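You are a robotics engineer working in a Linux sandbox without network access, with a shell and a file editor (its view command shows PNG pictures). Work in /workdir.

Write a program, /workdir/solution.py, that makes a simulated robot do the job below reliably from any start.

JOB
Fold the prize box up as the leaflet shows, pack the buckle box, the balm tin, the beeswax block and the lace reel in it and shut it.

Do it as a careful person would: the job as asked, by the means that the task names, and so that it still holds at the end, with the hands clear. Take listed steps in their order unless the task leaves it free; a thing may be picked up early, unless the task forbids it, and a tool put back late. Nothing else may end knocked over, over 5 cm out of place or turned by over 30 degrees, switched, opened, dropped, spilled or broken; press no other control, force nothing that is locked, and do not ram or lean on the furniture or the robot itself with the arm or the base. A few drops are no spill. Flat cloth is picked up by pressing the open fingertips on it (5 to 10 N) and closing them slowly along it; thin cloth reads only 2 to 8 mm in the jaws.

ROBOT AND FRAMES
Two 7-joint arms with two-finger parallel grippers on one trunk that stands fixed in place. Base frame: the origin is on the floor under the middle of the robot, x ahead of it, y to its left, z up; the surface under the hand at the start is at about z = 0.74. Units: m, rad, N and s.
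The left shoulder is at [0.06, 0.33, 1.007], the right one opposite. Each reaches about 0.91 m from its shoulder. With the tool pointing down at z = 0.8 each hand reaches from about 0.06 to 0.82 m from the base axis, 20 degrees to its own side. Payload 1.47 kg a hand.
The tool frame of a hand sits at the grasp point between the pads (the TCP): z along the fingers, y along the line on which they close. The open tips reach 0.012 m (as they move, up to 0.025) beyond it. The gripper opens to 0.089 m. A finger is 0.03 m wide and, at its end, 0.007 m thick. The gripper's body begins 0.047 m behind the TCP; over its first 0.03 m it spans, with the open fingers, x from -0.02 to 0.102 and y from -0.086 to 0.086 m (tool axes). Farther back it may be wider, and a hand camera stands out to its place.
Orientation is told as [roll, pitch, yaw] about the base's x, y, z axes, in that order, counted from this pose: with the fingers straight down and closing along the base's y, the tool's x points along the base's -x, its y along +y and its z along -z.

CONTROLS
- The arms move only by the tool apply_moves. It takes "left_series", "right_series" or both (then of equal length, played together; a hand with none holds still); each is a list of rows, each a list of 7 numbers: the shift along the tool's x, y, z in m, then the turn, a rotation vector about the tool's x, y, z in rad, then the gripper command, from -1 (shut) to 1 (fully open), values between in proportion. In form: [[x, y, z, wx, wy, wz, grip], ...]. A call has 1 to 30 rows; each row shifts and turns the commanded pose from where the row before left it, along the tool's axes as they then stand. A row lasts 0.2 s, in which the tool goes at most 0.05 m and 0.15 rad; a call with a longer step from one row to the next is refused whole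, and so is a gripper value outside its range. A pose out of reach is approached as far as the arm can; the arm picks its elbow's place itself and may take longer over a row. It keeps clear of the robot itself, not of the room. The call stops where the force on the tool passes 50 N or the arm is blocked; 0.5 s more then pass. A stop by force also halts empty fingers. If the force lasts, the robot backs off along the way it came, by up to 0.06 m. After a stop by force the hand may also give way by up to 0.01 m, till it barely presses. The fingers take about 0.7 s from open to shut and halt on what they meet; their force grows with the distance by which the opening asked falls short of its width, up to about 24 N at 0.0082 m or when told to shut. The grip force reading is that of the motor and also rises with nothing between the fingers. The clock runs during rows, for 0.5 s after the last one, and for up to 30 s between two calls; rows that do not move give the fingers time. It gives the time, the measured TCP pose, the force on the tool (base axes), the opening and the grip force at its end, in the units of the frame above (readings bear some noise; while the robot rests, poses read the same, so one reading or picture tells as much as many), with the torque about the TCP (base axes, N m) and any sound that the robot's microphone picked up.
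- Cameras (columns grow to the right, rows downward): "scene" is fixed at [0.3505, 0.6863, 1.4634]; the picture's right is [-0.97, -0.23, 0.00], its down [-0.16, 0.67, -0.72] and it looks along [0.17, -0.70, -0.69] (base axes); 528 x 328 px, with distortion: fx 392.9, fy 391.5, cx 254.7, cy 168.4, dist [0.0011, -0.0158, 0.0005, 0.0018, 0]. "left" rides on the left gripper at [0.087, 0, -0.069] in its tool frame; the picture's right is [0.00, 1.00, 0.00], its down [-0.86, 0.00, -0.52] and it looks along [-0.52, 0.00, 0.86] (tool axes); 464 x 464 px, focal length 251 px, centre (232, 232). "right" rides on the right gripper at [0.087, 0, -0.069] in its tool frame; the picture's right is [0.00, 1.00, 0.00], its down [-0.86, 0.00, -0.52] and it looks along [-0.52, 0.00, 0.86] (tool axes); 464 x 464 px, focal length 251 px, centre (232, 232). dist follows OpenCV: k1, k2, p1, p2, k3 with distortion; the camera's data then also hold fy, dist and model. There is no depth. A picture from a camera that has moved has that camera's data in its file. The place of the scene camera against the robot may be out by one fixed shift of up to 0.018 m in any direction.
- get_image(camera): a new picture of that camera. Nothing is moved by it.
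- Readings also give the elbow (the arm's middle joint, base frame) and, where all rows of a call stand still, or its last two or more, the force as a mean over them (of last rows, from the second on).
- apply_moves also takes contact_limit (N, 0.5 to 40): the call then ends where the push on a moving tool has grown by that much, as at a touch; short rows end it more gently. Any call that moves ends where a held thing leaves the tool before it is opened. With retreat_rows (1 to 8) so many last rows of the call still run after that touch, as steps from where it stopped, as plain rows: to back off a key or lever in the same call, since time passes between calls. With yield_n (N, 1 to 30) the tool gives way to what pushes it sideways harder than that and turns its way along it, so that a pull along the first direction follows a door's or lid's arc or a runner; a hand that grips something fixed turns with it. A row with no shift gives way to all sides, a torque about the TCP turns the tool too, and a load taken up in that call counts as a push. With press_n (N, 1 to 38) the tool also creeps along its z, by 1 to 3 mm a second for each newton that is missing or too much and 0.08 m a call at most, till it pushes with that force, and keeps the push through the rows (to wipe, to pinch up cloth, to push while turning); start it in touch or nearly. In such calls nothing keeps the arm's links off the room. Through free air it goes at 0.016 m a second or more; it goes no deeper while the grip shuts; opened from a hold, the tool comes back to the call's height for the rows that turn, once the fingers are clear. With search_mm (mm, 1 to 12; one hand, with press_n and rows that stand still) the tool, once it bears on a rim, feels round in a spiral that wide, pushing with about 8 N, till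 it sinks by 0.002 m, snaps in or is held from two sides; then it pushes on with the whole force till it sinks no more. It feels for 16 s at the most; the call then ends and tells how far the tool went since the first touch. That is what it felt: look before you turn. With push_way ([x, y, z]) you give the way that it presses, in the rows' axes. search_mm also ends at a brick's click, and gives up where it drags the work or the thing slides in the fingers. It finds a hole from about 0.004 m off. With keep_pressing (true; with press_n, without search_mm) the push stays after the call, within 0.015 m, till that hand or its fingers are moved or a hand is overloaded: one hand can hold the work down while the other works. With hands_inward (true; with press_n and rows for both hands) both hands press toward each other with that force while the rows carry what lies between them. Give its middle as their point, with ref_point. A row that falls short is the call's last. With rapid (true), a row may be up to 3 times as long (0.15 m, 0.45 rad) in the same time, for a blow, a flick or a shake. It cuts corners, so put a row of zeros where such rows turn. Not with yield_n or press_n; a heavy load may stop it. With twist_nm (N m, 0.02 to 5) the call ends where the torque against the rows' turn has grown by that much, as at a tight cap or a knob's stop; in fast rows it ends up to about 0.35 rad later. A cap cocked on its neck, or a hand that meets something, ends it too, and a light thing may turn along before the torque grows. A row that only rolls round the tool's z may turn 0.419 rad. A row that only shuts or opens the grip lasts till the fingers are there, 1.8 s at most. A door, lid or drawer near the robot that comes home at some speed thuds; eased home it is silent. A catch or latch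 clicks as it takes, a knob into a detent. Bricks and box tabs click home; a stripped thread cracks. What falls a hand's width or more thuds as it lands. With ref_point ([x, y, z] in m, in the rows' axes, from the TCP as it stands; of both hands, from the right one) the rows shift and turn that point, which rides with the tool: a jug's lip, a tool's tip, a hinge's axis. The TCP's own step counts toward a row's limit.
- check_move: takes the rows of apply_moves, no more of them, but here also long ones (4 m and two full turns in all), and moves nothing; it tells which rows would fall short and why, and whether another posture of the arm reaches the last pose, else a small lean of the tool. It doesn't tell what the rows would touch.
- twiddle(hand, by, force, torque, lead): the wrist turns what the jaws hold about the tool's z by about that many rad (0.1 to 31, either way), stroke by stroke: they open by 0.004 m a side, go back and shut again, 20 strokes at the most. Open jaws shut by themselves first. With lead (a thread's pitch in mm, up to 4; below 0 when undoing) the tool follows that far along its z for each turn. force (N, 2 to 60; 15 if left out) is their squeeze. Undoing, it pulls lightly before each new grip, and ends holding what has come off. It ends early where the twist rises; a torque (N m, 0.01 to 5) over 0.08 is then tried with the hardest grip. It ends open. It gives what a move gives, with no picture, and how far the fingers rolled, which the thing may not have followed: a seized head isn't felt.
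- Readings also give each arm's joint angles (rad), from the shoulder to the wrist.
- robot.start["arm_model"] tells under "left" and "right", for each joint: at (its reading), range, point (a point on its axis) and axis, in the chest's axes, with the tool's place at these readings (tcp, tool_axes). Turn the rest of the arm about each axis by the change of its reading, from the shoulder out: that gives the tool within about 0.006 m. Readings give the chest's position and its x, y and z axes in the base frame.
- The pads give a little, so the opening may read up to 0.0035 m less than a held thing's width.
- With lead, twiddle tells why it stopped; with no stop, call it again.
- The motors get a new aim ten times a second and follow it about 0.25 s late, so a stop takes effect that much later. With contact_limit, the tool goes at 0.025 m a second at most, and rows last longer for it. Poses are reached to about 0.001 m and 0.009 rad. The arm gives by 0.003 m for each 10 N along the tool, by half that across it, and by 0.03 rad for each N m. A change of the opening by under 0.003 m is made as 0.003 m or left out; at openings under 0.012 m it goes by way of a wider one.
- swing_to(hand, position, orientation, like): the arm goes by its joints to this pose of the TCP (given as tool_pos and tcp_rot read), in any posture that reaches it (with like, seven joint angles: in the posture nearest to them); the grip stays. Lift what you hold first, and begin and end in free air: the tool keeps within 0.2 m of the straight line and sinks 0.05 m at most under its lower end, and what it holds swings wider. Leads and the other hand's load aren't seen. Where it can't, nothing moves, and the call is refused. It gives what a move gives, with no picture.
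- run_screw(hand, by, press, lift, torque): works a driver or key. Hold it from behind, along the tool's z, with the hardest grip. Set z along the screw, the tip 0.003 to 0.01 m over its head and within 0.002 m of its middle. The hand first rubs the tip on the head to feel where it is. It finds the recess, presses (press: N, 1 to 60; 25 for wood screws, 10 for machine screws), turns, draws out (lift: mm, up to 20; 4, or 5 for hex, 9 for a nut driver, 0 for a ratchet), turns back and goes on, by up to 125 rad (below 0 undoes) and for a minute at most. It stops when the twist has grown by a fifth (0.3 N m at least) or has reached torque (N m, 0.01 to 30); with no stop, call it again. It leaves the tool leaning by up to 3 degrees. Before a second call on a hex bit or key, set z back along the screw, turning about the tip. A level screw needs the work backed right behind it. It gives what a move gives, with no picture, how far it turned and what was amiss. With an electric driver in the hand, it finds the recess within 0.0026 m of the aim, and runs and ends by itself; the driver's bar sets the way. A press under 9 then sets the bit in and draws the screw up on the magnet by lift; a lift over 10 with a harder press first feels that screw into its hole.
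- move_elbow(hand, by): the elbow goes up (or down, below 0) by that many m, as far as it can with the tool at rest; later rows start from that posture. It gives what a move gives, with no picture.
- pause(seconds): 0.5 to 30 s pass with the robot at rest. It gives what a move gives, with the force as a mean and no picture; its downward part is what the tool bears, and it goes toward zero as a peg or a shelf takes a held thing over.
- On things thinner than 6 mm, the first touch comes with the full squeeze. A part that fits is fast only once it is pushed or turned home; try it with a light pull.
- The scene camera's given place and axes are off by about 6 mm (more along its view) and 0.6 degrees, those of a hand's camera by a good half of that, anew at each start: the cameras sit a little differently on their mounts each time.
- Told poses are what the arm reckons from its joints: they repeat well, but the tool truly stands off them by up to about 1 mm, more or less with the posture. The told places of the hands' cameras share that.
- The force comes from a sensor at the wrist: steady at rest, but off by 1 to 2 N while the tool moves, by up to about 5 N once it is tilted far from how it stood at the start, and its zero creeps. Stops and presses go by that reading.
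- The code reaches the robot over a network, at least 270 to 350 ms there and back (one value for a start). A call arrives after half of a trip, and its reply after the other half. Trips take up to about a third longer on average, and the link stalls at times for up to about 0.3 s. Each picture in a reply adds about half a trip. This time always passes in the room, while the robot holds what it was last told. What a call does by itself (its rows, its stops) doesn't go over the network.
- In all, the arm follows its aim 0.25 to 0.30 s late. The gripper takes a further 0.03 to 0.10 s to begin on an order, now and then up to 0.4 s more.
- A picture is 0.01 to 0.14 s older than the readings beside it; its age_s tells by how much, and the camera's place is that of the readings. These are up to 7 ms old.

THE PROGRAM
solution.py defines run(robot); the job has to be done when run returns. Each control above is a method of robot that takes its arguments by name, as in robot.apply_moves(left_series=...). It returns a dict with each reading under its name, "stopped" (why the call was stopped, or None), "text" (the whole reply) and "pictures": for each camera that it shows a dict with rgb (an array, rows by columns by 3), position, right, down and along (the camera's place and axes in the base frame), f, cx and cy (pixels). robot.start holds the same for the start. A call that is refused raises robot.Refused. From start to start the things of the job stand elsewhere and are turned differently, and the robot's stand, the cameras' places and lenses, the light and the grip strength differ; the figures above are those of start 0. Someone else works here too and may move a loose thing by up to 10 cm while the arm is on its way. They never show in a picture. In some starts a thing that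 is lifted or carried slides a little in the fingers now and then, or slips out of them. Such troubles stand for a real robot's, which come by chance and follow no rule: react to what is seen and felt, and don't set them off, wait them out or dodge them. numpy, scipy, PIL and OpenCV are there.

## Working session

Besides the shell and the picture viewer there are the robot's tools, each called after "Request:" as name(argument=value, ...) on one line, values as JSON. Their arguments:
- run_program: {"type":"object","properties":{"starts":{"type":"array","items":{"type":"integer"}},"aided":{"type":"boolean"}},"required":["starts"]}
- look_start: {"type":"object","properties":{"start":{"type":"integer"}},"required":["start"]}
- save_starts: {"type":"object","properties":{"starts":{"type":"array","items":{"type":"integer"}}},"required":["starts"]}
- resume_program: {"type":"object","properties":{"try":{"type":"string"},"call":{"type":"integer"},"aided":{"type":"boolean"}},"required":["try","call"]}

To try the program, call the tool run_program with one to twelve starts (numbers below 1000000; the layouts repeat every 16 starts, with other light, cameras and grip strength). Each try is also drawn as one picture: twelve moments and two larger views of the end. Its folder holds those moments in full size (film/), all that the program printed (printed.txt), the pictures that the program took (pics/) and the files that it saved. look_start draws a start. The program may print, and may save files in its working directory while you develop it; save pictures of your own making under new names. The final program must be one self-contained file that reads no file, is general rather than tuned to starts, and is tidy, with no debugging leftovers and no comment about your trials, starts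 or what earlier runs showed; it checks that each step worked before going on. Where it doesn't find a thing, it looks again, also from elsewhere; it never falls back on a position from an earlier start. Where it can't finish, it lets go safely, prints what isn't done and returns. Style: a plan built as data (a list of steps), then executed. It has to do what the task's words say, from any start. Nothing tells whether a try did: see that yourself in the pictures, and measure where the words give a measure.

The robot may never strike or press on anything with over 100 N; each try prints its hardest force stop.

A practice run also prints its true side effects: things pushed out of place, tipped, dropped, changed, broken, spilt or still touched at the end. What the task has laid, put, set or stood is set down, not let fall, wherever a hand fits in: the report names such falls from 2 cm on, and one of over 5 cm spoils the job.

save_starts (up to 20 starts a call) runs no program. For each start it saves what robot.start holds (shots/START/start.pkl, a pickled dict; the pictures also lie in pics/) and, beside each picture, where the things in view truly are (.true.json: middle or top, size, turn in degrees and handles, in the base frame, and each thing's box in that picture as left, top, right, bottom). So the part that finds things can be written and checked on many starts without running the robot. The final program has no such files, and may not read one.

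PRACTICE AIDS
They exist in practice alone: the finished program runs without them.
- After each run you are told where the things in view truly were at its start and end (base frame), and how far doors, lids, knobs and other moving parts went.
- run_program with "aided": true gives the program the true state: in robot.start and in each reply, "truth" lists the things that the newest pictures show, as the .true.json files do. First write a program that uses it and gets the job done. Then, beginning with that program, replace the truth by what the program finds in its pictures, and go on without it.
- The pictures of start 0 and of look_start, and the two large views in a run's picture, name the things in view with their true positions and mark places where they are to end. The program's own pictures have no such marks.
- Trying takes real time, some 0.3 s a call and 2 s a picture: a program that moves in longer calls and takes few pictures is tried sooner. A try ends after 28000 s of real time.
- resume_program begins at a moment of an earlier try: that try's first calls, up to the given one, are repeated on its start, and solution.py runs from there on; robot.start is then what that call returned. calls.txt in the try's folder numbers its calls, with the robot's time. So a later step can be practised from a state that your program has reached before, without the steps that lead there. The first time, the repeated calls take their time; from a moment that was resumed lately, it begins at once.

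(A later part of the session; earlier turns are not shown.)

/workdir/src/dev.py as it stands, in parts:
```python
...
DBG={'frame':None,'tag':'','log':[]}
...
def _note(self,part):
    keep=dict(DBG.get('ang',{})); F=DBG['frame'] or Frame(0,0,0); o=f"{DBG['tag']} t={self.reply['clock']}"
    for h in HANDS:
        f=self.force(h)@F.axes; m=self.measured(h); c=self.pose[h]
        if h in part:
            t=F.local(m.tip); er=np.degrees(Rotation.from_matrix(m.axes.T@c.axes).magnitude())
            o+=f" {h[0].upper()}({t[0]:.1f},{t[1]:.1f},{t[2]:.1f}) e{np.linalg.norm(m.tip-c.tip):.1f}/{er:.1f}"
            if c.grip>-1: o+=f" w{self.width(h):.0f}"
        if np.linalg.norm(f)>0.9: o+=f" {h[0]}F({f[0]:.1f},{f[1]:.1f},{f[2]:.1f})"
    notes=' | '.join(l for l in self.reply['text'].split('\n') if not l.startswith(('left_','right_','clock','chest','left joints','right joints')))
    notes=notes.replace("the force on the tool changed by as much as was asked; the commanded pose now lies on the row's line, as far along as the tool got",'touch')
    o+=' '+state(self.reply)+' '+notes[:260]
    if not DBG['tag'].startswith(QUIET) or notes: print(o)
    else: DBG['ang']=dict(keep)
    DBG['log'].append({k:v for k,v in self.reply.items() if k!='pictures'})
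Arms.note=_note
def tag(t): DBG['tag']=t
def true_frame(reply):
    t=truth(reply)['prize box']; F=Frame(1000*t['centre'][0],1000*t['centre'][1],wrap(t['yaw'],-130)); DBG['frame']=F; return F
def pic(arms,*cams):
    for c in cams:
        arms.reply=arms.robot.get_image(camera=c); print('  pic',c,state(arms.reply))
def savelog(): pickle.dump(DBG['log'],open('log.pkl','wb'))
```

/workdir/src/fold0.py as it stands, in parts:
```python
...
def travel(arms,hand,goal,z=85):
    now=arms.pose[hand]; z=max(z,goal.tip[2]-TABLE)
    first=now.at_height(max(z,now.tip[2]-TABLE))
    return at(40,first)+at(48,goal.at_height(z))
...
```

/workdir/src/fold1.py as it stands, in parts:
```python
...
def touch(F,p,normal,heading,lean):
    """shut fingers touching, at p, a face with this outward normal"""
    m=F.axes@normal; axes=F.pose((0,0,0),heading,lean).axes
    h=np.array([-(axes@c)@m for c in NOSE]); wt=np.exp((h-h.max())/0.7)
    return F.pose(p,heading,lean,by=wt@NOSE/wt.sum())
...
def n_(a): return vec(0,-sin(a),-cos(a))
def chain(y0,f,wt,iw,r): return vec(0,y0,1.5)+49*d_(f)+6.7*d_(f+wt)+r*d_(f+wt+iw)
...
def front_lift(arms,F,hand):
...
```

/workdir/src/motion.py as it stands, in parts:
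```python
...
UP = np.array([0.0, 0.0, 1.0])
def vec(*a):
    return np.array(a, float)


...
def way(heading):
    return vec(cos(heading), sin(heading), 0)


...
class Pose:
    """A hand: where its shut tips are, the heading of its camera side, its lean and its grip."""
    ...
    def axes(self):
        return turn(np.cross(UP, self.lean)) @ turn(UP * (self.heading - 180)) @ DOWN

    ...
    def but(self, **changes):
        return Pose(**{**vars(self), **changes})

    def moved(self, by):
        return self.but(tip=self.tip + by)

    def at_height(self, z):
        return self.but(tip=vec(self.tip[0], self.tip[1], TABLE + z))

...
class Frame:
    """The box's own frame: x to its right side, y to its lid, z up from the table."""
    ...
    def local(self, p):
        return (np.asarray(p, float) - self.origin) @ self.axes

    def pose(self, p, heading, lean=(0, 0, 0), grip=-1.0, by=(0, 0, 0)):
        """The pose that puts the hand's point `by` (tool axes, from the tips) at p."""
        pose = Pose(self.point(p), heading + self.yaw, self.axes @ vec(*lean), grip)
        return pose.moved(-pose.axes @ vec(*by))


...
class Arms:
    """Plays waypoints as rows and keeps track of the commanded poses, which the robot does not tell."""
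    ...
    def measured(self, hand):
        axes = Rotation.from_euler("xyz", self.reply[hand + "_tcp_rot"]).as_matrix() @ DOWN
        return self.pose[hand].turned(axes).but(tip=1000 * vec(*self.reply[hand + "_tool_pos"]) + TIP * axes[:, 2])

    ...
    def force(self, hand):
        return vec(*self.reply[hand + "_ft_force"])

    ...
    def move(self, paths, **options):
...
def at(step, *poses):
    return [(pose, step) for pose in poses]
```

```bash
cd /workdir && cat src/fold1.py && cat e9.py && cat e8.py && cat last.sh
```

```text
NOSE=[vec(x,y,z) for x in(-SIDE,SIDE) for y,z in((6.5,0),(-6.5,0),(13,-7),(-13,-7))]
def touch(F,p,normal,heading,lean):
    """shut fingers touching, at p, a face with this outward normal"""
    m=F.axes@normal; axes=F.pose((0,0,0),heading,lean).axes
    h=np.array([-(axes@c)@m for c in NOSE]); wt=np.exp((h-h.max())/0.7)
    return F.pose(p,heading,lean,by=wt@NOSE/wt.sum())
def face(out,a): return sin(a)*way(out)-cos(a)*UP
def crease(arms,F,hand,heading,hinge,out,top,r=38,wait=1,start=45):
    C=lambda a,r=r,off=0:touch(F,on_flap(hinge,out,a,r,off),face(out,a),heading,way(out)*np.interp(a,[90,160],[22,8]))
    first=C(start,r,8)
    tag('crease0'); arms.move({hand:travel(arms,hand,first,62)+at(20,first)})
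    tag('crease'); arms.move({hand:at(10,*[C(a) for a in np.linspace(start+10,top,10)])})
    arms.reply=arms.robot.pause(seconds=wait); arms.note({})
    tag('ease'); arms.move({hand:at(12,*[C(a) for a in np.linspace(top,80,7)[1:]])+at(20,C(70,r,6),C(70,r,6).at_height(70))})
def side(arms,F,hand,top):
    sg=SG[hand]; out=90-90*sg; hd=ACROSS[hand]; L=49
    hinge=lift(arms,F,hand,hd,(sg*91.5,0),out,L,11,((-sg*20,0),(-sg*22,0)))
    H=lambda a,r=36,w=50:pad_pose(F,on_flap(hinge,out,a,r),hd,out,w,np.interp(a,[72,110],[18,24]))
    tag('over'); arms.move({hand:at(5,H(76))+at(8,*[H(a,36,np.interp(a,[80,120],[50,26])) for a in (85,95,105,115)])+at(10,H(100,42,26),H(85,L+3,26),H(80,L+15,26))})
    arms.move({hand:at(10,arms.pose[hand].but(grip=-1))})
    crease(arms,F,hand,hd,hinge,out,top)
def drag(arms,F,by):
    p=F.pose((0,0,2),0)
    tag('drag'); arms.move({'right':travel(arms,'right',p)+at(30,p.moved(UP*6))+at(4,p.moved(-UP*5))+at(10,p.moved(-UP*5+by))+at(20,p.moved(UP*60+by))})
def d_(a): return vec(0,-cos(a),sin(a))
def n_(a): return vec(0,-sin(a),-cos(a))
def chain(y0,f,wt,iw,r): return vec(0,y0,1.5)+49*d_(f)+6.7*d_(f+wt)+r*d_(f+wt+iw)
def front_crease(arms,F,hand,R=-3):
    hd=ALONG[hand]; out=270; L=101.5
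    P=lambda p,w,ln,f=1:pad_pose(F,p,hd,out,w,ln,f)
    start=P(vec(0,-76.5-L-7,-3),56,13)
    tag('approach'); arms.move({hand:travel(arms,hand,start)+at(30,start.moved(UP*7))+at(3,start),OTHER[hand]:hold_path(arms,F,OTHER[hand],(0,48),(0,31),20,ACROSS[OTHER[hand]])})
    hinge,pre=catch_edge(arms,F,hand,hd,(0,-76.5),out,L,7,56,13,-3)
    y0=hinge[1]+0.5
    skin=lambda f,wt,iw,r:chain(y0,f,wt,iw,r)+1.5*n_(f+wt+iw)
    tag('lift'); arms.move({hand:at(6,*[P(skin(f,t/2,t/2,46)-UP*3-d_(f)*3,56,13) for f,t in ((3,6),(8,14),(14,20),(25,22),(40,22),(55,22))])})
    tag('slide'); arms.move({hand:at(6,P(skin(60,7,7,27),56,16),P(skin(64,4,4,R),40,19))+at(4,P(skin(64,4,4,R),25,19),P(skin(64,4,4,R),12,19))})
    def pinch(f,wt,iw,r=R,grip=-1):
        return F.pose(chain(y0,f,wt,iw,r) if r>0 else chain(y0,f,wt,0,r),hd,way(out)*(90-f-wt-iw),grip)
    tag('pinch'); arms.move({hand:at(2,pinch(64,7,0))})
    for ft in (((52,30,0),(40,55,0)),((28,80,0),(20,98,0))):
        tag(f'crease{ft[-1]}'); arms.move({hand:at(6,*[pinch(*k) for k in ft])})
    arms.reply=arms.robot.pause(seconds=2); arms.note({})
    tag('ease'); arms.move({hand:at(10,pinch(26,75,0),pinch(31,55,0))+at(10,pinch(31,55,0,grip=grip_for(24)))+at(15,pinch(31,55,0,62,grip_for(24)))})
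    tag('shut'); arms.move({hand:at(10,arms.pose[hand].but(grip=-1))})
    return y0
def roll(arms,F,hand,y0,ks=None):
    hd=ALONG[hand]
    def press(f,wt,iw,more=0,r=35):
        a=f+wt+iw
        return touch(F,chain(y0,f,wt,iw,r)+(1.5-more)*n_(a),n_(a),hd,way(270)*np.interp(a,[100,180,220,270],[16,0,-10,-18]))
    first=press(46,15,0,-6)
    tag('behind'); arms.move({hand:at(20,first.but(tip=vec(*first.tip[:2],arms.pose[hand].tip[2])),first)})
    for k in ks or ((55,50,10),(72,58,12),(82,68,14),(86,80,16),(88,88,22),(89,90,35),(90,90,50),(90,90,65),(90,90,80),(90,90,90),(90,90,90,3),(90,90,90,6)):
        tag(f'in{k}'); arms.move({hand:at(5,press(*k))})
        if np.linalg.norm(arms.force(hand))>32: break
        if k[2] in(51,): pic(arms,'right')
    pic(arms,'right')
    tag('let'); arms.move({hand:at(5,arms.pose[hand].moved(F.axes@vec(0,14,6)))})
    tag('out'); arms.move({hand:at(20,arms.pose[hand].at_height(90).but(lean=vec(0,0,0)))})

def ear(arms,F,hand,end,top=130,z=14,wait=3):
    sg=SG[hand]; o=vec(sg*(91.5+z*0.22),end*73.2,0)
    def G(a,off=0):
        d=vec(-sg*sin(a),end*cos(a),0); n=vec(sg*cos(a),end*sin(a),0)
        corner=vec(SIDE*np.clip(n[0]*3,-1,1),13*np.clip(n[1]*3,-1,1),0); sup=SIDE*abs(n[0])+13*abs(n[1])
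        p=o+36*d+corner; p=p+n*(sup+1.5+off-(p-o)@n)
        return F.pose(p+UP*z,ALONG[hand])
    tag('ear0'); arms.move({hand:travel(arms,hand,G(0,20),70)+at(25,G(0,20))})
    tag('ear'); arms.move({hand:at(12,*[G(a) for a in np.linspace(0,top,13)])})
    arms.reply=arms.robot.pause(seconds=wait); arms.note({})
    tag('back'); arms.move({hand:at(20,*[G(a) for a in (130,110,90,70,60)])+at(30,G(60).at_height(70))})

def square(arms,F,top=90):
    S=lambda h,a,off=0:touch(F,on_flap((SG[h]*91.5,0),90-90*SG[h],a,40,off),face(90-90*SG[h],a),ALONG[h],vec(SG[h]*14,0,0))
    tag('square0'); arms.move({h:travel(arms,h,S(h,60,8),75)+at(25,S(h,60,8)) for h in HANDS})
    tag('square'); arms.move({h:at(6,S(h,75),S(h,top),S(h,top),S(h,top)) for h in HANDS})
    tag('square1'); arms.move({h:at(10,S(h,70,4))+at(25,S(h,70,4).at_height(80)) for h in HANDS})
def front_lift(arms,F,hand):
    hd=ALONG[hand]; out=270; L=101.5
    P=lambda p,w,ln,f=1:pad_pose(F,p,hd,out,w,ln,f)
    start=P(vec(0,-76.5-L-7,-3),56,13)
    tag('approach'); arms.move({hand:travel(arms,hand,start)+at(30,start.moved(UP*7))+at(3,start),OTHER[hand]:hold_path(arms,F,OTHER[hand],(0,48),(0,31),20,ACROSS[OTHER[hand]])})
    hinge,pre=catch_edge(arms,F,hand,hd,(0,-76.5),out,L,7,56,13,-3)
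    y0=hinge[1]+0.5
    skin=lambda f,wt,iw,r:chain(y0,f,wt,iw,r)+1.5*n_(f+wt+iw)
    tag('lift'); arms.move({hand:at(6,*[P(skin(f,t/2,t/2,46)-UP*3-d_(f)*3,56,13) for f,t in ((3,6),(8,14),(14,20),(25,22),(40,22),(55,22))])})
    tag('up'); arms.move({hand:at(8,P(skin(68,6,5,36),56,13),P(skin(82,6,5,36),50,13))})
    for k in ((90,8,7),(92,20,10),(92,35,9),(92,50,8)):
        tag(f'break{k}'); arms.move({hand:at(6,P(skin(*k,36),40,13))})
    tag('off'); arms.move({hand:at(12,P(skin(80,35,3,38),40,13),P(skin(60,25,2,42),40,13),P(skin(52,22,2,60),40,13))})
    tag('shut'); arms.move({hand:at(10,arms.pose[hand].but(grip=-1))})
    return y0
def angle_under(arms,F,hand,hinge,out):
    m=arms.measured(hand); C=F.local(np.array([m.tip+m.axes@c for c in NOSE]))-vec(*hinge,1.5)
    aa=np.arange(60,180,0.25); gap=[min(C@face(out,a)) for a in aa]
    return float(np.interp(-1.2,gap,aa))
def crease(arms,F,hand,heading,hinge,out,top,r=38,start=42):
    C=lambda a,r=r,off=0:touch(F,on_flap(hinge,out,a,r,off),face(out,a),heading,way(out)*np.interp(a,[90,160],[22,8]))
    first=C(start,r,6)
    tag('crease0'); arms.move({hand:travel(arms,hand,first,62)+at(20,first)})
    aim=top+6
    tag('crease'); arms.move({hand:at(10,*[C(a) for a in np.linspace(start+10,140,8)])+at(3,C(aim))})
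    for i in range(6):
        arms.reply=arms.robot.pause(seconds=3); arms.note({})
        now=angle_under(arms,F,hand,hinge,out); print('   est',round(now,1),'aim',round(aim,1))
        if now>top-1.5: break
        aim+=min(4,0.7*(top-now)); arms.move({hand:at(2,C(aim))})
    arms.reply=arms.robot.pause(seconds=5); arms.note({})
    tag('ease'); arms.move({hand:at(12,*[C(a) for a in np.linspace(top,80,7)[1:]])+at(20,C(70,r,6),C(70,r,6).at_height(70))})
def ear(arms,F,hand,end,top=130,z=14,wait=3):
    sg=SG[hand]; o=vec(sg*92,end*73.2,0)
    def G(a,off=0):
        d=vec(-sg*sin(a),end*cos(a),0); n=vec(sg*cos(a),end*sin(a),0)
        corner=vec(SIDE*np.clip(n[0]*3,-1,1),13*np.clip(n[1]*3,-1,1),0); sup=SIDE*abs(n[0])+13*abs(n[1])
        p=o+36*d+corner; p=p+n*(sup+1.5+off-(p-o)@n)
        return F.pose(p+UP*z,ALONG[hand])
    tag('ear0'); arms.move({hand:travel(arms,hand,G(-35,14),70)+at(25,G(-35,14))})
    tag('ear'); arms.move({hand:at(12,*[G(a) for a in np.linspace(-35,top,14)])})
    arms.reply=arms.robot.pause(seconds=wait); arms.note({})
    tag('back'); arms.move({hand:at(20,*[G(a) for a in (130,110,90,70,60)])+at(30,G(60).at_height(70))})
def run(robot):
    arms=Arms(robot); F=true_frame(robot.start)
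    y0=front_lift(arms,F,'right')
    roll(arms,F,'right',y0,((65,28,3),(85,36,6),(90,50,8),(90,80,10),(90,90,35),(90,90,55,0,38),(90,90,68,0,37),(90,83,82,2,33),(90,76,94,4,30),(90,73,102,6,28),(90,72,108,7,26),(90,72,108,10,25),(90,80,100,10,30),(90,90,90,10,33)))
    tag('apart'); arms.move({'right':travel(arms,'right',F.pose((90,-50,130),0)),'left':travel(arms,'left',F.pose((-60,60,130),450))})
    pic(arms,'right')
def run(robot):
    arms=Arms(robot); F=true_frame(robot.start)
    tag('turn'); arms.move({'right':at(45,F.pose((100,0,200),0)),'left':at(45,F.pose((-170,0,200),540))})
    drag(arms,F,vec(-55,0,0)); pic(arms,'right'); F=true_frame(arms.reply); print(F.origin,F.yaw)
    arms.move({'right':at(45,F.pose((150,0,120),90))})
    side(arms,F,'right',152)
    tag('apart'); arms.move({h:travel(arms,h,F.pose((SG[h]*130,0,90),hd)) for h,hd in(('right',0),('left',450))})
    side(arms,F,'left',152)
    ear(arms,F,'left',-1,152); ear(arms,F,'left',1,152)
    tag('apart'); arms.move({h:travel(arms,h,F.pose((SG[h]*130,0,90),ALONG[h])) for h in HANDS})
    tag('hold'); arms.move({'left':hold_path(arms,F,'left',(-30,0),(-18,0),6)})
    ear(arms,F,'right',1,152); ear(arms,F,'right',-1,152)
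    square(arms,F); pic(arms,'right'); F=true_frame(arms.reply)
    tag('apart'); arms.move({'right':travel(arms,'right',F.pose((30,-150,100),0)),'left':travel(arms,'left',F.pose((-30,50,100),450))})
    y0=front_lift(arms,F,'right')
    roll(arms,F,'right',y0,((65,28,3),(85,36,6),(90,50,8),(90,65,8),(90,80,10),(90,88,20),(90,90,35),(90,90,50),(90,90,65),(90,90,80),(90,90,90),(90,90,90,3),(90,90,90,6)))
    tag('apart'); arms.move({'right':travel(arms,'right',F.pose((90,-50,130),0)),'left':travel(arms,'left',F.pose((-60,60,130),450))})
    pic(arms,'right')
R=$(ls -d runs/* | tail -${1:-1} | head -1); echo $R; cat $R/printed.txt
```

Request:
resume_program(try="runs/030_start11", call=60, aided=true)

```text
start 11: the program ran to its end; ended at 235 s after 31 calls; force stops 0; side effects: none; picture: runs/031_start11/film.png
truly, at the start (base frame, m): prize box middle [0.411, -0.125, 0.741], turned -90.0 degrees; buckle box middle [0.55, 0.165, 0.762], turned -147.0 degrees; prize box inside top [0.412, -0.125, 0.743], turned -90.0 degrees; balm tin middle [0.491, 0.258, 0.762], turned -147.0 degrees; beeswax block middle [0.406, 0.204, 0.761], turned -147.0 degrees; lace reel middle [0.466, 0.111, 0.762], turned -147.0 degrees; prize box back wall middle [0.512, -0.124, 0.741], turned to -0.0 degrees (shut 90.0, open 0.0); prize box left back ear middle [0.511, -0.008, 0.741], turned to 0.0 degrees (shut 90.0, open 0.0); prize box left side middle [0.41, -0.009, 0.741], turned to 0.0 degrees (shut 90.0, open 0.0); prize box lid middle [0.608, -0.124, 0.741], turned to 0.0 degrees (shut 90.0, open 0.0); prize box right back ear middle [0.512, -0.24, 0.741], turned to 0.0 degrees (shut 90.0, open 0.0); prize box right side middle [0.411, -0.241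, 0.741], turned to 0.0 degrees (shut 90.0, open 0.0); prize box left lid wing middle [0.611, -0.018, 0.741], turned to 0.0 degrees (shut 90.0, open 0.0); prize box front wall middle [0.309, -0.125, 0.741], turned to -0.0 degrees (shut 90.0, open 0.0); prize box right lid wing middle [0.611, -0.23, 0.741], turned to 0.0 degrees (shut 90.0, open 0.0); small prize board middle [0.481, 0.18, 0.746], turned -147.0 degrees
truly, at the end (base frame, m): prize box middle [0.365, -0.123, 0.742], turned -90.0 degrees; buckle box middle [0.55, 0.165, 0.762], turned -147.0 degrees; prize box inside top [0.367, -0.123, 0.743], turned -90.0 degrees; balm tin middle [0.491, 0.258, 0.762], turned -147.0 degrees; beeswax block middle [0.406, 0.204, 0.761], turned -147.0 degrees; lace reel middle [0.466, 0.111, 0.762], turned -147.0 degrees; prize box left back ear middle [0.442, -0.058, 0.766], turned to 82.5 degrees (shut 90.0, open 0.0); prize box right front ear middle [0.291, -0.185, 0.766], turned to 87.8 degrees (shut 90.0, open 0.0); prize box inner wall middle [0.28, -0.123, 0.801], turned to 35.4 degrees (shut 90.0, open 0.0); prize box right side middle [0.366, -0.214, 0.766], turned to 90.5 degrees (shut 90.0, open 0.0); prize box left side middle [0.365, -0.031, 0.766], turned to 90.4 degrees (shut 90.0, open 0.0); prize box wall top middle [0.26, -0.123, 0.783], turned to 56.1 degrees (shut 90.0, open 0.0); prize box front wall middle [0.274, -0.123, 0.761], turned to 51.9 degrees (shut 90.0, open 0.0); prize box back wall middle [0.467, -0.122, 0.742], turned to 0.0 degrees (shut 90.0, open 0.0); prize box right back ear middle [0.442, -0.186, 0.766], turned to 84.3 degrees (shut 90.0, open 0.0); prize box left front ear middle [0.291, -0.061, 0.766], turned to 87.7 degrees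 (shut 90.0, open 0.0)
truly, parts that move: prize box back wall turns from 90 (shut) to 0 (open) degrees: -0 at the start, -0 to 0.2 on the way, 0 at the end; prize box left back ear turns from 90 (shut) to 0 (open) degrees: 0 at the start, -53.5 to 144.4 on the way, 82.5 at the end; prize box left side turns from 90 (shut) to 0 (open) degrees: 0 at the start, 0 to 153.1 on the way, 90.4 at the end; prize box lid turns from 90 (shut) to 0 (open) degrees: 0 at the start, 0 to 0 on the way, -0 at the end; prize box right back ear turns from 90 (shut) to 0 (open) degrees: 0 at the start, -52 to 148.1 on the way, 84.3 at the end; prize box right side turns from 90 (shut) to 0 (open) degrees: 0 at the start, 0 to 152.7 on the way, 90.5 at the end; prize box left lid wing turns from 90 (shut) to 0 (open) degrees: 0 at the start, 0 to 0 on the way, 0 at the end; prize box front wall turns from 90 (shut) to 0 (open) degrees: -0 at the start, -0 to 90.7 on the way, 51.9 at the end
3 w40 rF(0.4,-1.6,1.2) box(2,2,1) 0/0 FW=89 
break(92, 20, 10) t=195.2 lF(-2.3,-1.9,31.1) R(-0.0,-33.4,91.5) e0.9/0.5 w40 rF(-0.6,-4.3,1.0) box(2,2,1) 0/0 RFE=90 LFE=91 WT=18 IW=13 
break(92, 35, 9) t=196.5 lF(-2.3,-1.7,31.0) R(0.1,-25.3,85.8) e1.3/0.4 w40 rF(-1.0,-4.0,0.9) box(2,2,1) 0/0 WT=32 
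break(92, 50, 8) t=197.8 lF(-2.3,-1.9,31.2) R(-0.0,-18.3,77.8) e1.1/0.4 w40 rF(0.1,-3.4,2.2) box(2,2,1) 0/0 LFE=93 WT=47 
off t=200.6 lF(-2.4,-1.7,31.2) R(0.2,-102.8,108.0) e0.4/0.2 w40 box(2,2,1) 0/0 RFE=85 LFE=83 FW=50 WT=21 IW=1 
in(65, 28, 3) t=207.1 lF(-2.2,-1.7,31.2) R(-0.0,-103.7,77.6) e0.8/0.3 rF(0.4,-1.1,-0.2) box(2,2,1) 0/0 RFE=87 LFE=86 FW=68 
in(85, 36, 6) t=210.0 lF(-2.3,-1.7,31.2) R(-0.1,-62.9,82.7) e1.0/0.3 rF(-0.1,-0.8,0.7) box(2,2,1) 0/0 RFE=90 LFE=91 FW=90 WT=27 IW=3 
in(90, 50, 8) t=211.7 lF(-2.5,-1.7,31.3) R(0.1,-47.7,74.0) e1.0/0.3 rF(-0.4,-3.7,1.3) box(2,2,1) 0/0 RFE=92 LFE=93 WT=45 IW=10 
in(90, 80, 10) t=213.7 lF(-2.2,-1.6,31.1) R(-0.4,-32.6,55.1) e2.0/0.4 rF(0.1,-2.1,3.5) box(2,2,1) 0/0 LS=87 RFE=95 LFE=96 WT=75 IW=12 
in(90, 90, 35) t=215.6 lF(-2.1,-1.6,31.1) R(-0.2,-29.9,33.5) e3.3/0.3 rF(0.0,0.0,4.6) box(2,2,1) 0/0 RS=90 LS=90 LFE=93 WT=98 IW=19 
in(90, 90, 55, 0, 38) t=217.2 lF(-2.0,-1.7,31.0) R(-0.4,-34.1,19.2) e3.8/0.4 rF(0.1,1.9,3.5) box(2,2,1) 0/0 RFE=92 IW=39 
in(90, 90, 68, 0, 37) t=218.7 lF(-2.1,-1.7,31.2) R(-0.4,-38.8,11.1) e4.4/0.3 rF(-0.6,2.7,4.1) box(2,2,1) 0/0 RFE=91 LFE=90 IW=52 
in(90, 83, 82, 2, 33) t=220.0 lF(-2.2,-1.7,31.2) R(-0.3,-44.0,11.2) e5.4/0.9 rF(-0.3,5.5,0.2) box(2,2,1) 0/0 IW=61 
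in(90, 76, 94, 4, 30) t=221.3 lF(-2.3,-2.1,31.5) R(-0.7,-46.3,14.0) e8.6/1.1 rF(0.2,10.7,-1.6) box(2,2,1) 0/0 IW=62 
in(90, 73, 102, 6, 28) t=222.6 lF(-2.5,-2.9,31.7) R(-0.9,-48.7,17.4) e11.5/1.5 rF(1.8,14.2,1.7) box(2,1,1) 0/0 WT=96 
in(90, 72, 108, 7, 26) t=223.7 lF(-3.1,-4.5,32.8) R(-1.2,-51.2,19.9) e12.7/1.4 rF(0.8,17.1,0.1) box(2,-0,1) 0/0 
in(90, 72, 108, 10, 25) t=224.8 lF(-3.5,-5.7,33.3) R(-1.4,-52.7,21.6) e14.3/1.5 rF(1.7,18.0,1.2) box(2,-1,1) 0/0 
in(90, 80, 100, 10, 30) t=226.1 lF(-3.3,-5.7,33.1) R(-1.4,-53.1,21.6) e16.7/1.2 rF(3.7,14.2,14.7) box(2,-1,1) 0/0 
in(90, 90, 90, 10, 33) t=227.2 lF(-3.3,-5.6,33.1) R(-2.4,-52.0,18.9) e18.5/1.2 rF(2.8,14.5,18.5) box(2,-2,1) 0/0 
  pic right box(2,-2,1) 0/0
let t=229.4 lF(-3.1,-5.5,32.8) R(-0.9,-49.6,14.8) e3.1/0.3 rF(-0.3,2.0,2.8) box(2,-2,1) 0/0 
out t=231.2 lF(-3.0,-5.0,32.4) R(0.1,-52.2,90.3) e0.5/0.0 box(2,-1,1) 0/0 RFE=88 LFE=88 FW=52 WT=56 IW=36 
  pic right box(-0,-3,2) 0/0
```

```bash
cd /workdir && sh last.sh | cut -c1-170 | head -14; ls runs/031_start11/pics runs/031_start11/film
```

```text
runs/031_start11
   edge at -1.8 preload 2.7 z -3.0
lift t=190.5 lF(-2.3,-1.9,31.1) R(0.6,-87.1,89.7) e0.6/0.1 w56 rF(-0.1,-1.5,-0.8) box(2,2,1) 0/0 RS=87 LS=85 RFE=86 LFE=85 RBE=84 LBE=82 FW=57 WT=11 IW=8 
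up t=192.4 lF(-2.4,-1.9,31.3) R(0.3,-56.1,95.9) e0.4/0.2 w50 rF(0.9,-1.5,0.3) box(2,2,1) 0/0 RFE=88 LFE=88 FW=79 WT=9 IW=6 
break(90, 8, 7) t=193.7 lF(-2.4,-1.9,31.4) R(0.3,-45.9,95.9) e0.3/0.3 w40 rF(0.4,-1.6,1.2) box(2,2,1) 0/0 FW=89 
break(92, 20, 10) t=195.2 lF(-2.3,-1.9,31.1) R(-0.0,-33.4,91.5) e0.9/0.5 w40 rF(-0.6,-4.3,1.0) box(2,2,1) 0/0 RFE=90 LFE=91 WT=18 IW=13 
break(92, 35, 9) t=196.5 lF(-2.3,-1.7,31.0) R(0.1,-25.3,85.8) e1.3/0.4 w40 rF(-1.0,-4.0,0.9) box(2,2,1) 0/0 WT=32 
break(92, 50, 8) t=197.8 lF(-2.3,-1.9,31.2) R(-0.0,-18.3,77.8) e1.1/0.4 w40 rF(0.1,-3.4,2.2) box(2,2,1) 0/0 LFE=93 WT=47 
off t=200.6 lF(-2.4,-1.7,31.2) R(0.2,-102.8,108.0) e0.4/0.2 w40 box(2,2,1) 0/0 RFE=85 LFE=83 FW=50 WT=21 IW=1 
in(65, 28, 3) t=207.1 lF(-2.2,-1.7,31.2) R(-0.0,-103.7,77.6) e0.8/0.3 rF(0.4,-1.1,-0.2) box(2,2,1) 0/0 RFE=87 LFE=86 FW=68 
in(85, 36, 6) t=210.0 lF(-2.3,-1.7,31.2) R(-0.1,-62.9,82.7) e1.0/0.3 rF(-0.1,-0.8,0.7) box(2,2,1) 0/0 RFE=90 LFE=91 FW=90 WT=27 IW=3 
in(90, 50, 8) t=211.7 lF(-2.5,-1.7,31.3) R(0.1,-47.7,74.0) e1.0/0.3 rF(-0.4,-3.7,1.3) box(2,2,1) 0/0 RFE=92 LFE=93 WT=45 IW=10 
in(90, 80, 10) t=213.7 lF(-2.2,-1.6,31.1) R(-0.4,-32.6,55.1) e2.0/0.4 rF(0.1,-2.1,3.5) box(2,2,1) 0/0 LS=87 RFE=95 LFE=96 WT=75 IW=12 
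in(90, 90, 35) t=215.6 lF(-2.1,-1.6,31.1) R(-0.2,-29.9,33.5) e3.3/0.3 rF(0.0,0.0,4.6) box(2,2,1) 0/0 RS=90 LS=90 LFE=93 WT=98 IW=19 
runs/031_start11/film:
00_0s.png
01_21s.png
02_34s.png
03_56s.png
04_75s.png
05_90s.png
06_109s.png
07_128s.png
08_155s.png
09_184s.png
10_207s.png
11_235s.png

runs/031_start11/pics:
115_right.json
115_right.png
120_right.json
120_right.png
```

View /workdir/runs/031_start11/film.png

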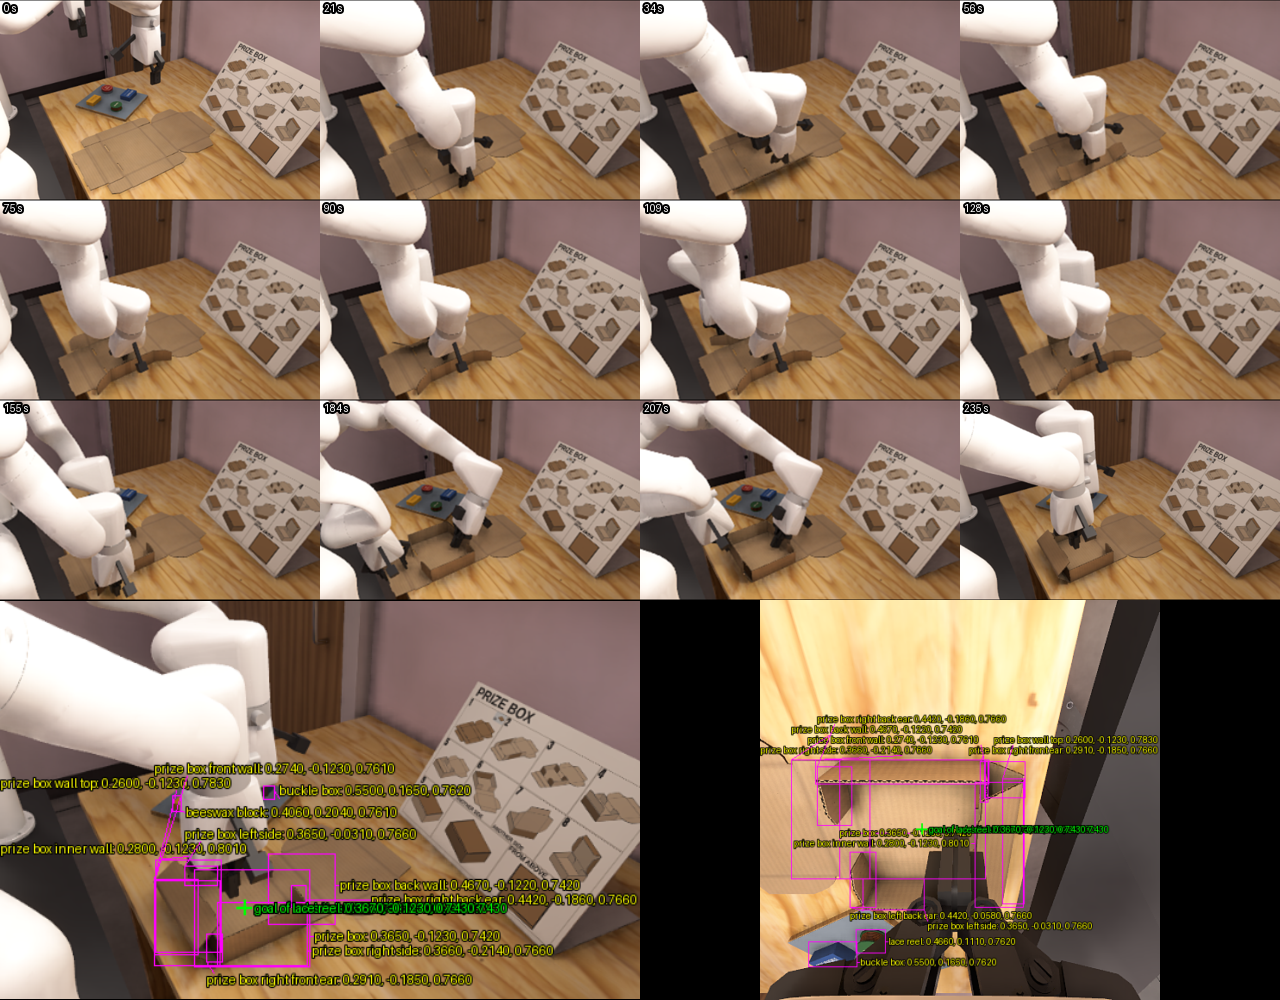

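```bash
cd /workdir && cat > e9.py <<'EOF'
def run(robot):
    arms=Arms(robot); F=true_frame(robot.start); hand='right'; hd=0
    y0=front_lift(arms,F,'right')
    def press(f,wt,iw,more=0,r=35):
        a=f+wt+iw
        return touch(F,chain(y0,f,wt,iw,r)+(1.5-more)*n_(a),n_(a),hd,way(270)*np.interp(a,[100,180,220,270],[16,0,-6,-6]))
    first=press(46,15,0,-6)
    tag('behind'); arms.move({hand:at(20,first.but(tip=vec(*first.tip[:2],arms.pose[hand].tip[2])),first)})
    tag('roll'); arms.move({hand:at(5,*[press(*k) for k in ((65,28,3),(85,36,6),(90,50,8),(90,80,10),(90,90,35),(90,90,55,0,40),(90,90,68,0,41))])})
    Y=F.axes@vec(0,1,0)
    p=arms.pose[hand]; p=p.at_height(3.5); h=arms.pose['left']
    for i in range(1,14):
        f=arms.force(hand)@Y
        tag(f'push{i}'); arms.move({hand:at(3,p.moved(-Y*3*i+UP*0.5*i)),'left':at(3,h.moved(Y*max(0,f-3)*0.35))})
        if arms.force(hand)@Y>36 or 'click' in arms.reply['text'] or F.local(arms.measured(hand).tip)[1]<-58: break
    pic(arms,'right')
    tag('let'); arms.move({hand:at(3,arms.measured(hand).moved(Y*8+UP*2)),'left':at(1,h)})
    tag('out'); arms.move({hand:at(20,arms.pose[hand].at_height(90).but(lean=vec(0,0,0)))})
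    tag('apart'); arms.move({'right':travel(arms,'right',F.pose((90,-50,130),0)),'left':travel(arms,'left',F.pose((-60,60,130),450))})
    pic(arms,'right')
EOF
sed -i "s/^QUIET=.*/QUIET=('turn','edge','fold','apart','approach','ear0','crease0','shut','square0','behind','hold','lift','up','break','off')/" src/dev.py
cat src/motion.py src/dev.py src/fold0.py src/fold1.py e9.py > solution.py
```

```text
(no output)
```

Request:
resume_program(try="runs/030_start11", call=60, aided=true)

```text
start 11: the program crashed; ended at 232 s after 28 calls; force stops 0; side effects: prize box is still touched; prize box inner is still touched; picture: runs/032_start11/film.png
truly, at the start (base frame, m): prize box middle [0.411, -0.125, 0.741], turned -90.0 degrees; buckle box middle [0.55, 0.165, 0.762], turned -147.0 degrees; prize box inside top [0.412, -0.125, 0.743], turned -90.0 degrees; balm tin middle [0.491, 0.258, 0.762], turned -147.0 degrees; beeswax block middle [0.406, 0.204, 0.761], turned -147.0 degrees; lace reel middle [0.466, 0.111, 0.762], turned -147.0 degrees; prize box back wall middle [0.512, -0.124, 0.741], turned to -0.0 degrees (shut 90.0, open 0.0); prize box left back ear middle [0.511, -0.008, 0.741], turned to 0.0 degrees (shut 90.0, open 0.0); prize box left side middle [0.41, -0.009, 0.741], turned to 0.0 degrees (shut 90.0, open 0.0); prize box lid middle [0.608, -0.124, 0.741], turned to 0.0 degrees (shut 90.0, open 0.0); prize box right back ear middle [0.512, -0.24, 0.741], turned to 0.0 degrees (shut 90.0, open 0.0); prize box right side middle [0.411, -0.241, 0.741], turned to 0.0 degrees (shut 90.0, open 0.0); prize box left lid wing middle [0.611, -0.018, 0.741], turned to 0.0 degrees (shut 90.0, open 0.0); prize box front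 wall middle [0.309, -0.125, 0.741], turned to -0.0 degrees (shut 90.0, open 0.0); prize box right lid wing middle [0.611, -0.23, 0.741], turned to 0.0 degrees (shut 90.0, open 0.0); small prize board middle [0.481, 0.18, 0.746], turned -147.0 degrees
truly, at the end (base frame, m): prize box middle [0.365, -0.125, 0.742], turned -91.0 degrees; buckle box middle [0.55, 0.165, 0.762], turned -147.0 degrees; prize box inside top [0.366, -0.125, 0.743], turned -91.0 degrees; lace reel middle [0.466, 0.111, 0.762], turned -147.0 degrees; prize box inner wall middle [0.294, -0.125, 0.769], turned to 108.6 degrees (shut 90.0, open 0.0); prize box wall top middle [0.291, -0.125, 0.792], turned to 71.5 degrees (shut 90.0, open 0.0); prize box front wall middle [0.288, -0.124, 0.766], turned to 89.9 degrees (shut 90.0, open 0.0); prize box back wall middle [0.466, -0.127, 0.742], turned to 0.5 degrees (shut 90.0, open 0.0); prize box left front ear middle [0.292, -0.062, 0.766], turned to 89.6 degrees (shut 90.0, open 0.0); prize box right back ear middle [0.44, -0.19, 0.766], turned to 84.3 degrees (shut 90.0, open 0.0); prize box left back ear middle [0.442, -0.062, 0.766], turned to 82.5 degrees (shut 90.0, open 0.0); prize box right front ear middle [0.291, -0.187, 0.766], turned to 89.6 degrees (shut 90.0, open 0.0); prize box left side middle [0.366, -0.034, 0.766], turned to 90.4 degrees (shut 90.0, open 0.0); prize box right side middle [0.364, -0.217, 0.766], turned to 90.5 degrees (shut 90.0, open 0.0); prize box lid middle [0.562, -0.128, 0.742], turned to -0.5 degrees (shut 90.0, open 0.0); prize box right lid wing middle [0.564, -0.234, 0.742], turned to 0.0 degrees (shut 90.0, open 0.0)
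truly, parts that move: prize box back wall turns from 90 (shut) to 0 (open) degrees: -0 at the start, -0 to 0.5 on the way, 0.5 at the end; prize box left back ear turns from 90 (shut) to 0 (open) degrees: 0 at the start, 0 to 82.5 on the way, 82.5 at the end; prize box left side turns from 90 (shut) to 0 (open) degrees: 0 at the start, 0 to 91.5 on the way, 90.4 at the end; prize box lid turns from 90 (shut) to 0 (open) degrees: 0 at the start, -0.5 to 0 on the way, -0.5 at the end; prize box right back ear turns from 90 (shut) to 0 (open) degrees: 0 at the start, 0 to 84.4 on the way, 84.3 at the end; prize box right side turns from 90 (shut) to 0 (open) degrees: 0 at the start, 0 to 90.7 on the way, 90.5 at the end; prize box left lid wing turns from 90 (shut) to 0 (open) degrees: 0 at the start, 0 to 0 on the way, 0 at the end; prize box front wall turns from 90 (shut) to 0 (open) degrees: -0 at the start, -0 to 90.7 on the way, 89.9 at the end
,-1.2,31.0) R(-0.1,-34.9,8.7) e5.1/0.5 rF(0.1,2.3,3.8) box(2,2,1) 0/0 RS=90 LS=90 RFE=92 LFE=92 WT=98 IW=53 
push1 t=215.3 L(3.0,50.2,9.3) e21.5/1.6 lF(-1.8,-1.3,31.1) R(-0.1,-37.3,6.8) e4.9/0.5 rF(0.9,2.5,3.1) box(2,2,1) 0/0 IW=57 
push2 t=216.6 L(3.0,50.2,9.3) e21.5/1.5 lF(-1.9,-1.4,31.2) R(-0.2,-38.2,6.5) e6.4/0.7 rF(1.5,6.1,0.6) box(2,2,1) 0/0 RFE=90 LFE=90 IW=59 
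push3 t=217.9 L(2.9,50.4,9.4) e21.3/1.4 lF(-2.7,-2.4,32.0) R(-0.3,-40.4,7.8) e7.4/0.9 rF(1.0,9.2,-0.5) box(2,2,1) 0/0 FW=89 WT=97 IW=62 
push4 t=219.3 L(2.9,50.3,9.5) e21.2/1.3 lF(-3.1,-4.4,32.7) R(-0.3,-40.7,8.3) e10.0/1.2 rF(1.5,13.5,-2.1) box(2,2,1) 0/0 
push5 t=220.6 L(2.9,50.1,9.5) e21.0/1.3 lF(-2.7,-6.1,31.5) R(-0.5,-41.6,9.5) e12.3/1.4 rF(1.0,17.7,-2.7) box(2,2,1) 0/0 
push6 t=221.9 L(2.9,49.9,9.6) e21.1/1.1 lF(-3.9,-9.2,32.3) R(-1.0,-42.6,11.0) e14.4/1.8 rF(2.5,20.6,-2.8) box(2,2,1) 0/0 IW=64 
push7 t=223.2 L(3.2,49.4,9.5) e21.2/1.0 lF(-6.3,-11.4,35.7) R(-1.2,-43.5,11.5) e16.5/1.9 rF(2.8,23.5,-3.0) box(2,1,1) 0/0 WT=94 IW=66 
push8 t=224.5 L(3.4,48.9,9.6) e21.5/1.1 lF(-6.4,-13.2,36.3) R(-1.3,-45.0,13.1) e18.2/2.1 rF(2.4,25.7,-3.3) box(2,-0,1) 0/0 IW=68 
push9 t=225.8 L(3.2,48.7,9.7) e21.7/1.1 lF(-6.9,-14.6,37.0) R(-1.1,-48.7,13.7) e17.5/2.0 rF(3.4,24.9,-2.2) box(2,-0,1) 0/0 WT=81 IW=86 
push10 t=227.1 L(3.3,48.5,9.7) e21.7/1.1 lF(-7.1,-14.9,37.1) R(-1.2,-51.2,13.9) e18.0/2.1 rF(3.6,26.0,-3.0) box(2,-0,1) 0/0 WT=74 IW=97 
push11 t=228.4 L(3.6,47.8,9.5) e21.9/1.2 lF(-7.1,-16.4,37.4) R(-1.6,-56.7,13.9) e15.5/1.9 rF(2.7,23.0,-3.6) box(2,-1,1) 0/0 WT=71 IW=109 
push12 t=229.7 L(3.7,46.9,9.7) e22.1/1.4 lF(-5.8,-15.5,36.9) R(-1.6,-57.4,14.1) e17.6/2.0 rF(2.9,28.1,-6.2) box(2,-2,1) -1/0 
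push13 t=231.0 L(4.4,45.5,9.7) e23.3/1.5 lF(-7.0,-19.0,38.4) R(-1.6,-58.6,14.2) e19.2/2.3 rF(2.5,30.9,-9.1) box(2,-3,2) -1/0 
  pic right box(2,-3,2) -1/0
Traceback (most recent call last):
  File "solution.py", line 459, in run
    tag('let'); arms.move({hand:at(3,arms.measured(hand).moved(Y*8+UP*2)),'left':at(1,h)})
                                     ~~~~~~~~~~~~~^^^^^^
  File "solution.py", line 113, in measured
    axes = Rotation.from_euler("xyz", self.reply[hand + "_tcp_rot"]).as_matrix() @ DOWN
                                      ~~~~~~~~~~^^^^^^^^^^^^^^^^^^^
KeyError: 'right_tcp_rot'
```

```bash
cd /workdir && python3 - <<'EOF'
s=open('src/dev.py').read()
s=s.replace("""    DBG['log'].append({k:v for k,v in self.reply.items() if k!='pictures'})
""","""    DBG['log'].append({k:v for k,v in self.reply.items() if k!='pictures'})
    with open('poses.txt','a') as f: f.write(repr((self.reply['clock'],{h:([float(v) for v in p.tip],float(p.heading),[float(v) for v in p.lean],float(p.grip)) for h,p in self.pose.items()},None if DBG['frame'] is None else [float(v) for v in (*F.origin[:2],F.yaw)]))+'\\n')
""")
s=s.replace("arms.reply=arms.robot.get_image(camera=c);","arms.reply={**arms.reply,**arms.robot.get_image(camera=c)};")
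s+='''RESUME=None
def resumed(robot):
    arms=Arms(robot)
    if RESUME:
        for h,p in RESUME[1].items(): arms.pose[h]=Pose(*p)
        DBG['frame']=Frame(*RESUME[2]) if RESUME[2] else None
    return arms,DBG['frame']
'''
open('src/dev.py','w').write(s)
EOF
cat > mk.sh <<'EOF'
#!/bin/bash
# mk.sh exp.py [run clock]
cat src/motion.py src/dev.py src/fold0.py src/fold1.py $1 > solution.py
if [ -n "$2" ]; then R=$(ls -d runs/$2*); L=$(grep "^($3," $(find $R -name poses.txt) | tail -1); echo "RESUME=$L" >> solution.py; grep -n " $3" $R/calls.txt | cut -c1-120; fi
EOF
chmod +x mk.sh
cat > e9.py <<'EOF'
def run(robot):
    arms=Arms(robot); F=true_frame(robot.start); hand='right'; hd=0
    y0=front_lift(arms,F,'right')
    def press(f,wt,iw,more=0,r=35):
        a=f+wt+iw
        return touch(F,chain(y0,f,wt,iw,r)+(1.5-more)*n_(a),n_(a),hd,way(270)*np.interp(a,[100,180,220,270],[16,0,-6,-6]))
    first=press(46,15,0,-6)
    tag('behind'); arms.move({hand:at(20,first.but(tip=vec(*first.tip[:2],arms.pose[hand].tip[2])),first)})
    tag('roll'); arms.move({hand:at(5,*[press(*k) for k in ((65,28,3),(85,36,6),(90,50,8),(90,80,10),(90,90,35),(90,90,55,0,40),(90,90,68,0,41))])})
    Y=F.axes@vec(0,1,0)
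    p=arms.pose[hand]; p=p.at_height(3.5); h=arms.pose['left']
    for i in range(1,14):
        f=arms.force(hand)@Y
        tag(f'push{i}' if i>8 else 'up'); arms.move({hand:at(3,p.moved(-Y*3*i+UP*0.5*i)),'left':at(3,h.moved(Y*max(0,f-3)*0.35))})
        if arms.force(hand)@Y>36 or 'click' in arms.reply['text'] or F.local(arms.measured(hand).tip)[1]<-55: break
    for i in range(4):
        tag(f'down{i}'); arms.move({hand:at(3,arms.pose[hand].moved(Y*1.5-UP*3))})
    pic(arms,'right')
    tag('let'); arms.move({hand:at(3,arms.measured(hand).moved(Y*8+UP*2)),'left':at(1,h)})
    tag('out'); arms.move({hand:at(20,arms.pose[hand].at_height(90).but(lean=vec(0,0,0)))})
    tag('apart'); arms.move({'right':travel(arms,'right',F.pose((90,-50,130),0)),'left':travel(arms,'left',F.pose((-60,60,130),450))})
    pic(arms,'right')
EOF
./mk.sh e9.py; tail -5 runs/032_start11/calls.txt | cut -c1-200; ls runs/032_start11
```

```text
84 227.1 s apply_moves
85 228.4 s apply_moves
86 229.7 s apply_moves
87 231.0 s apply_moves
88 231.4 s get_image
calls.txt
film
film.png
pics
printed.txt
solution.py
```

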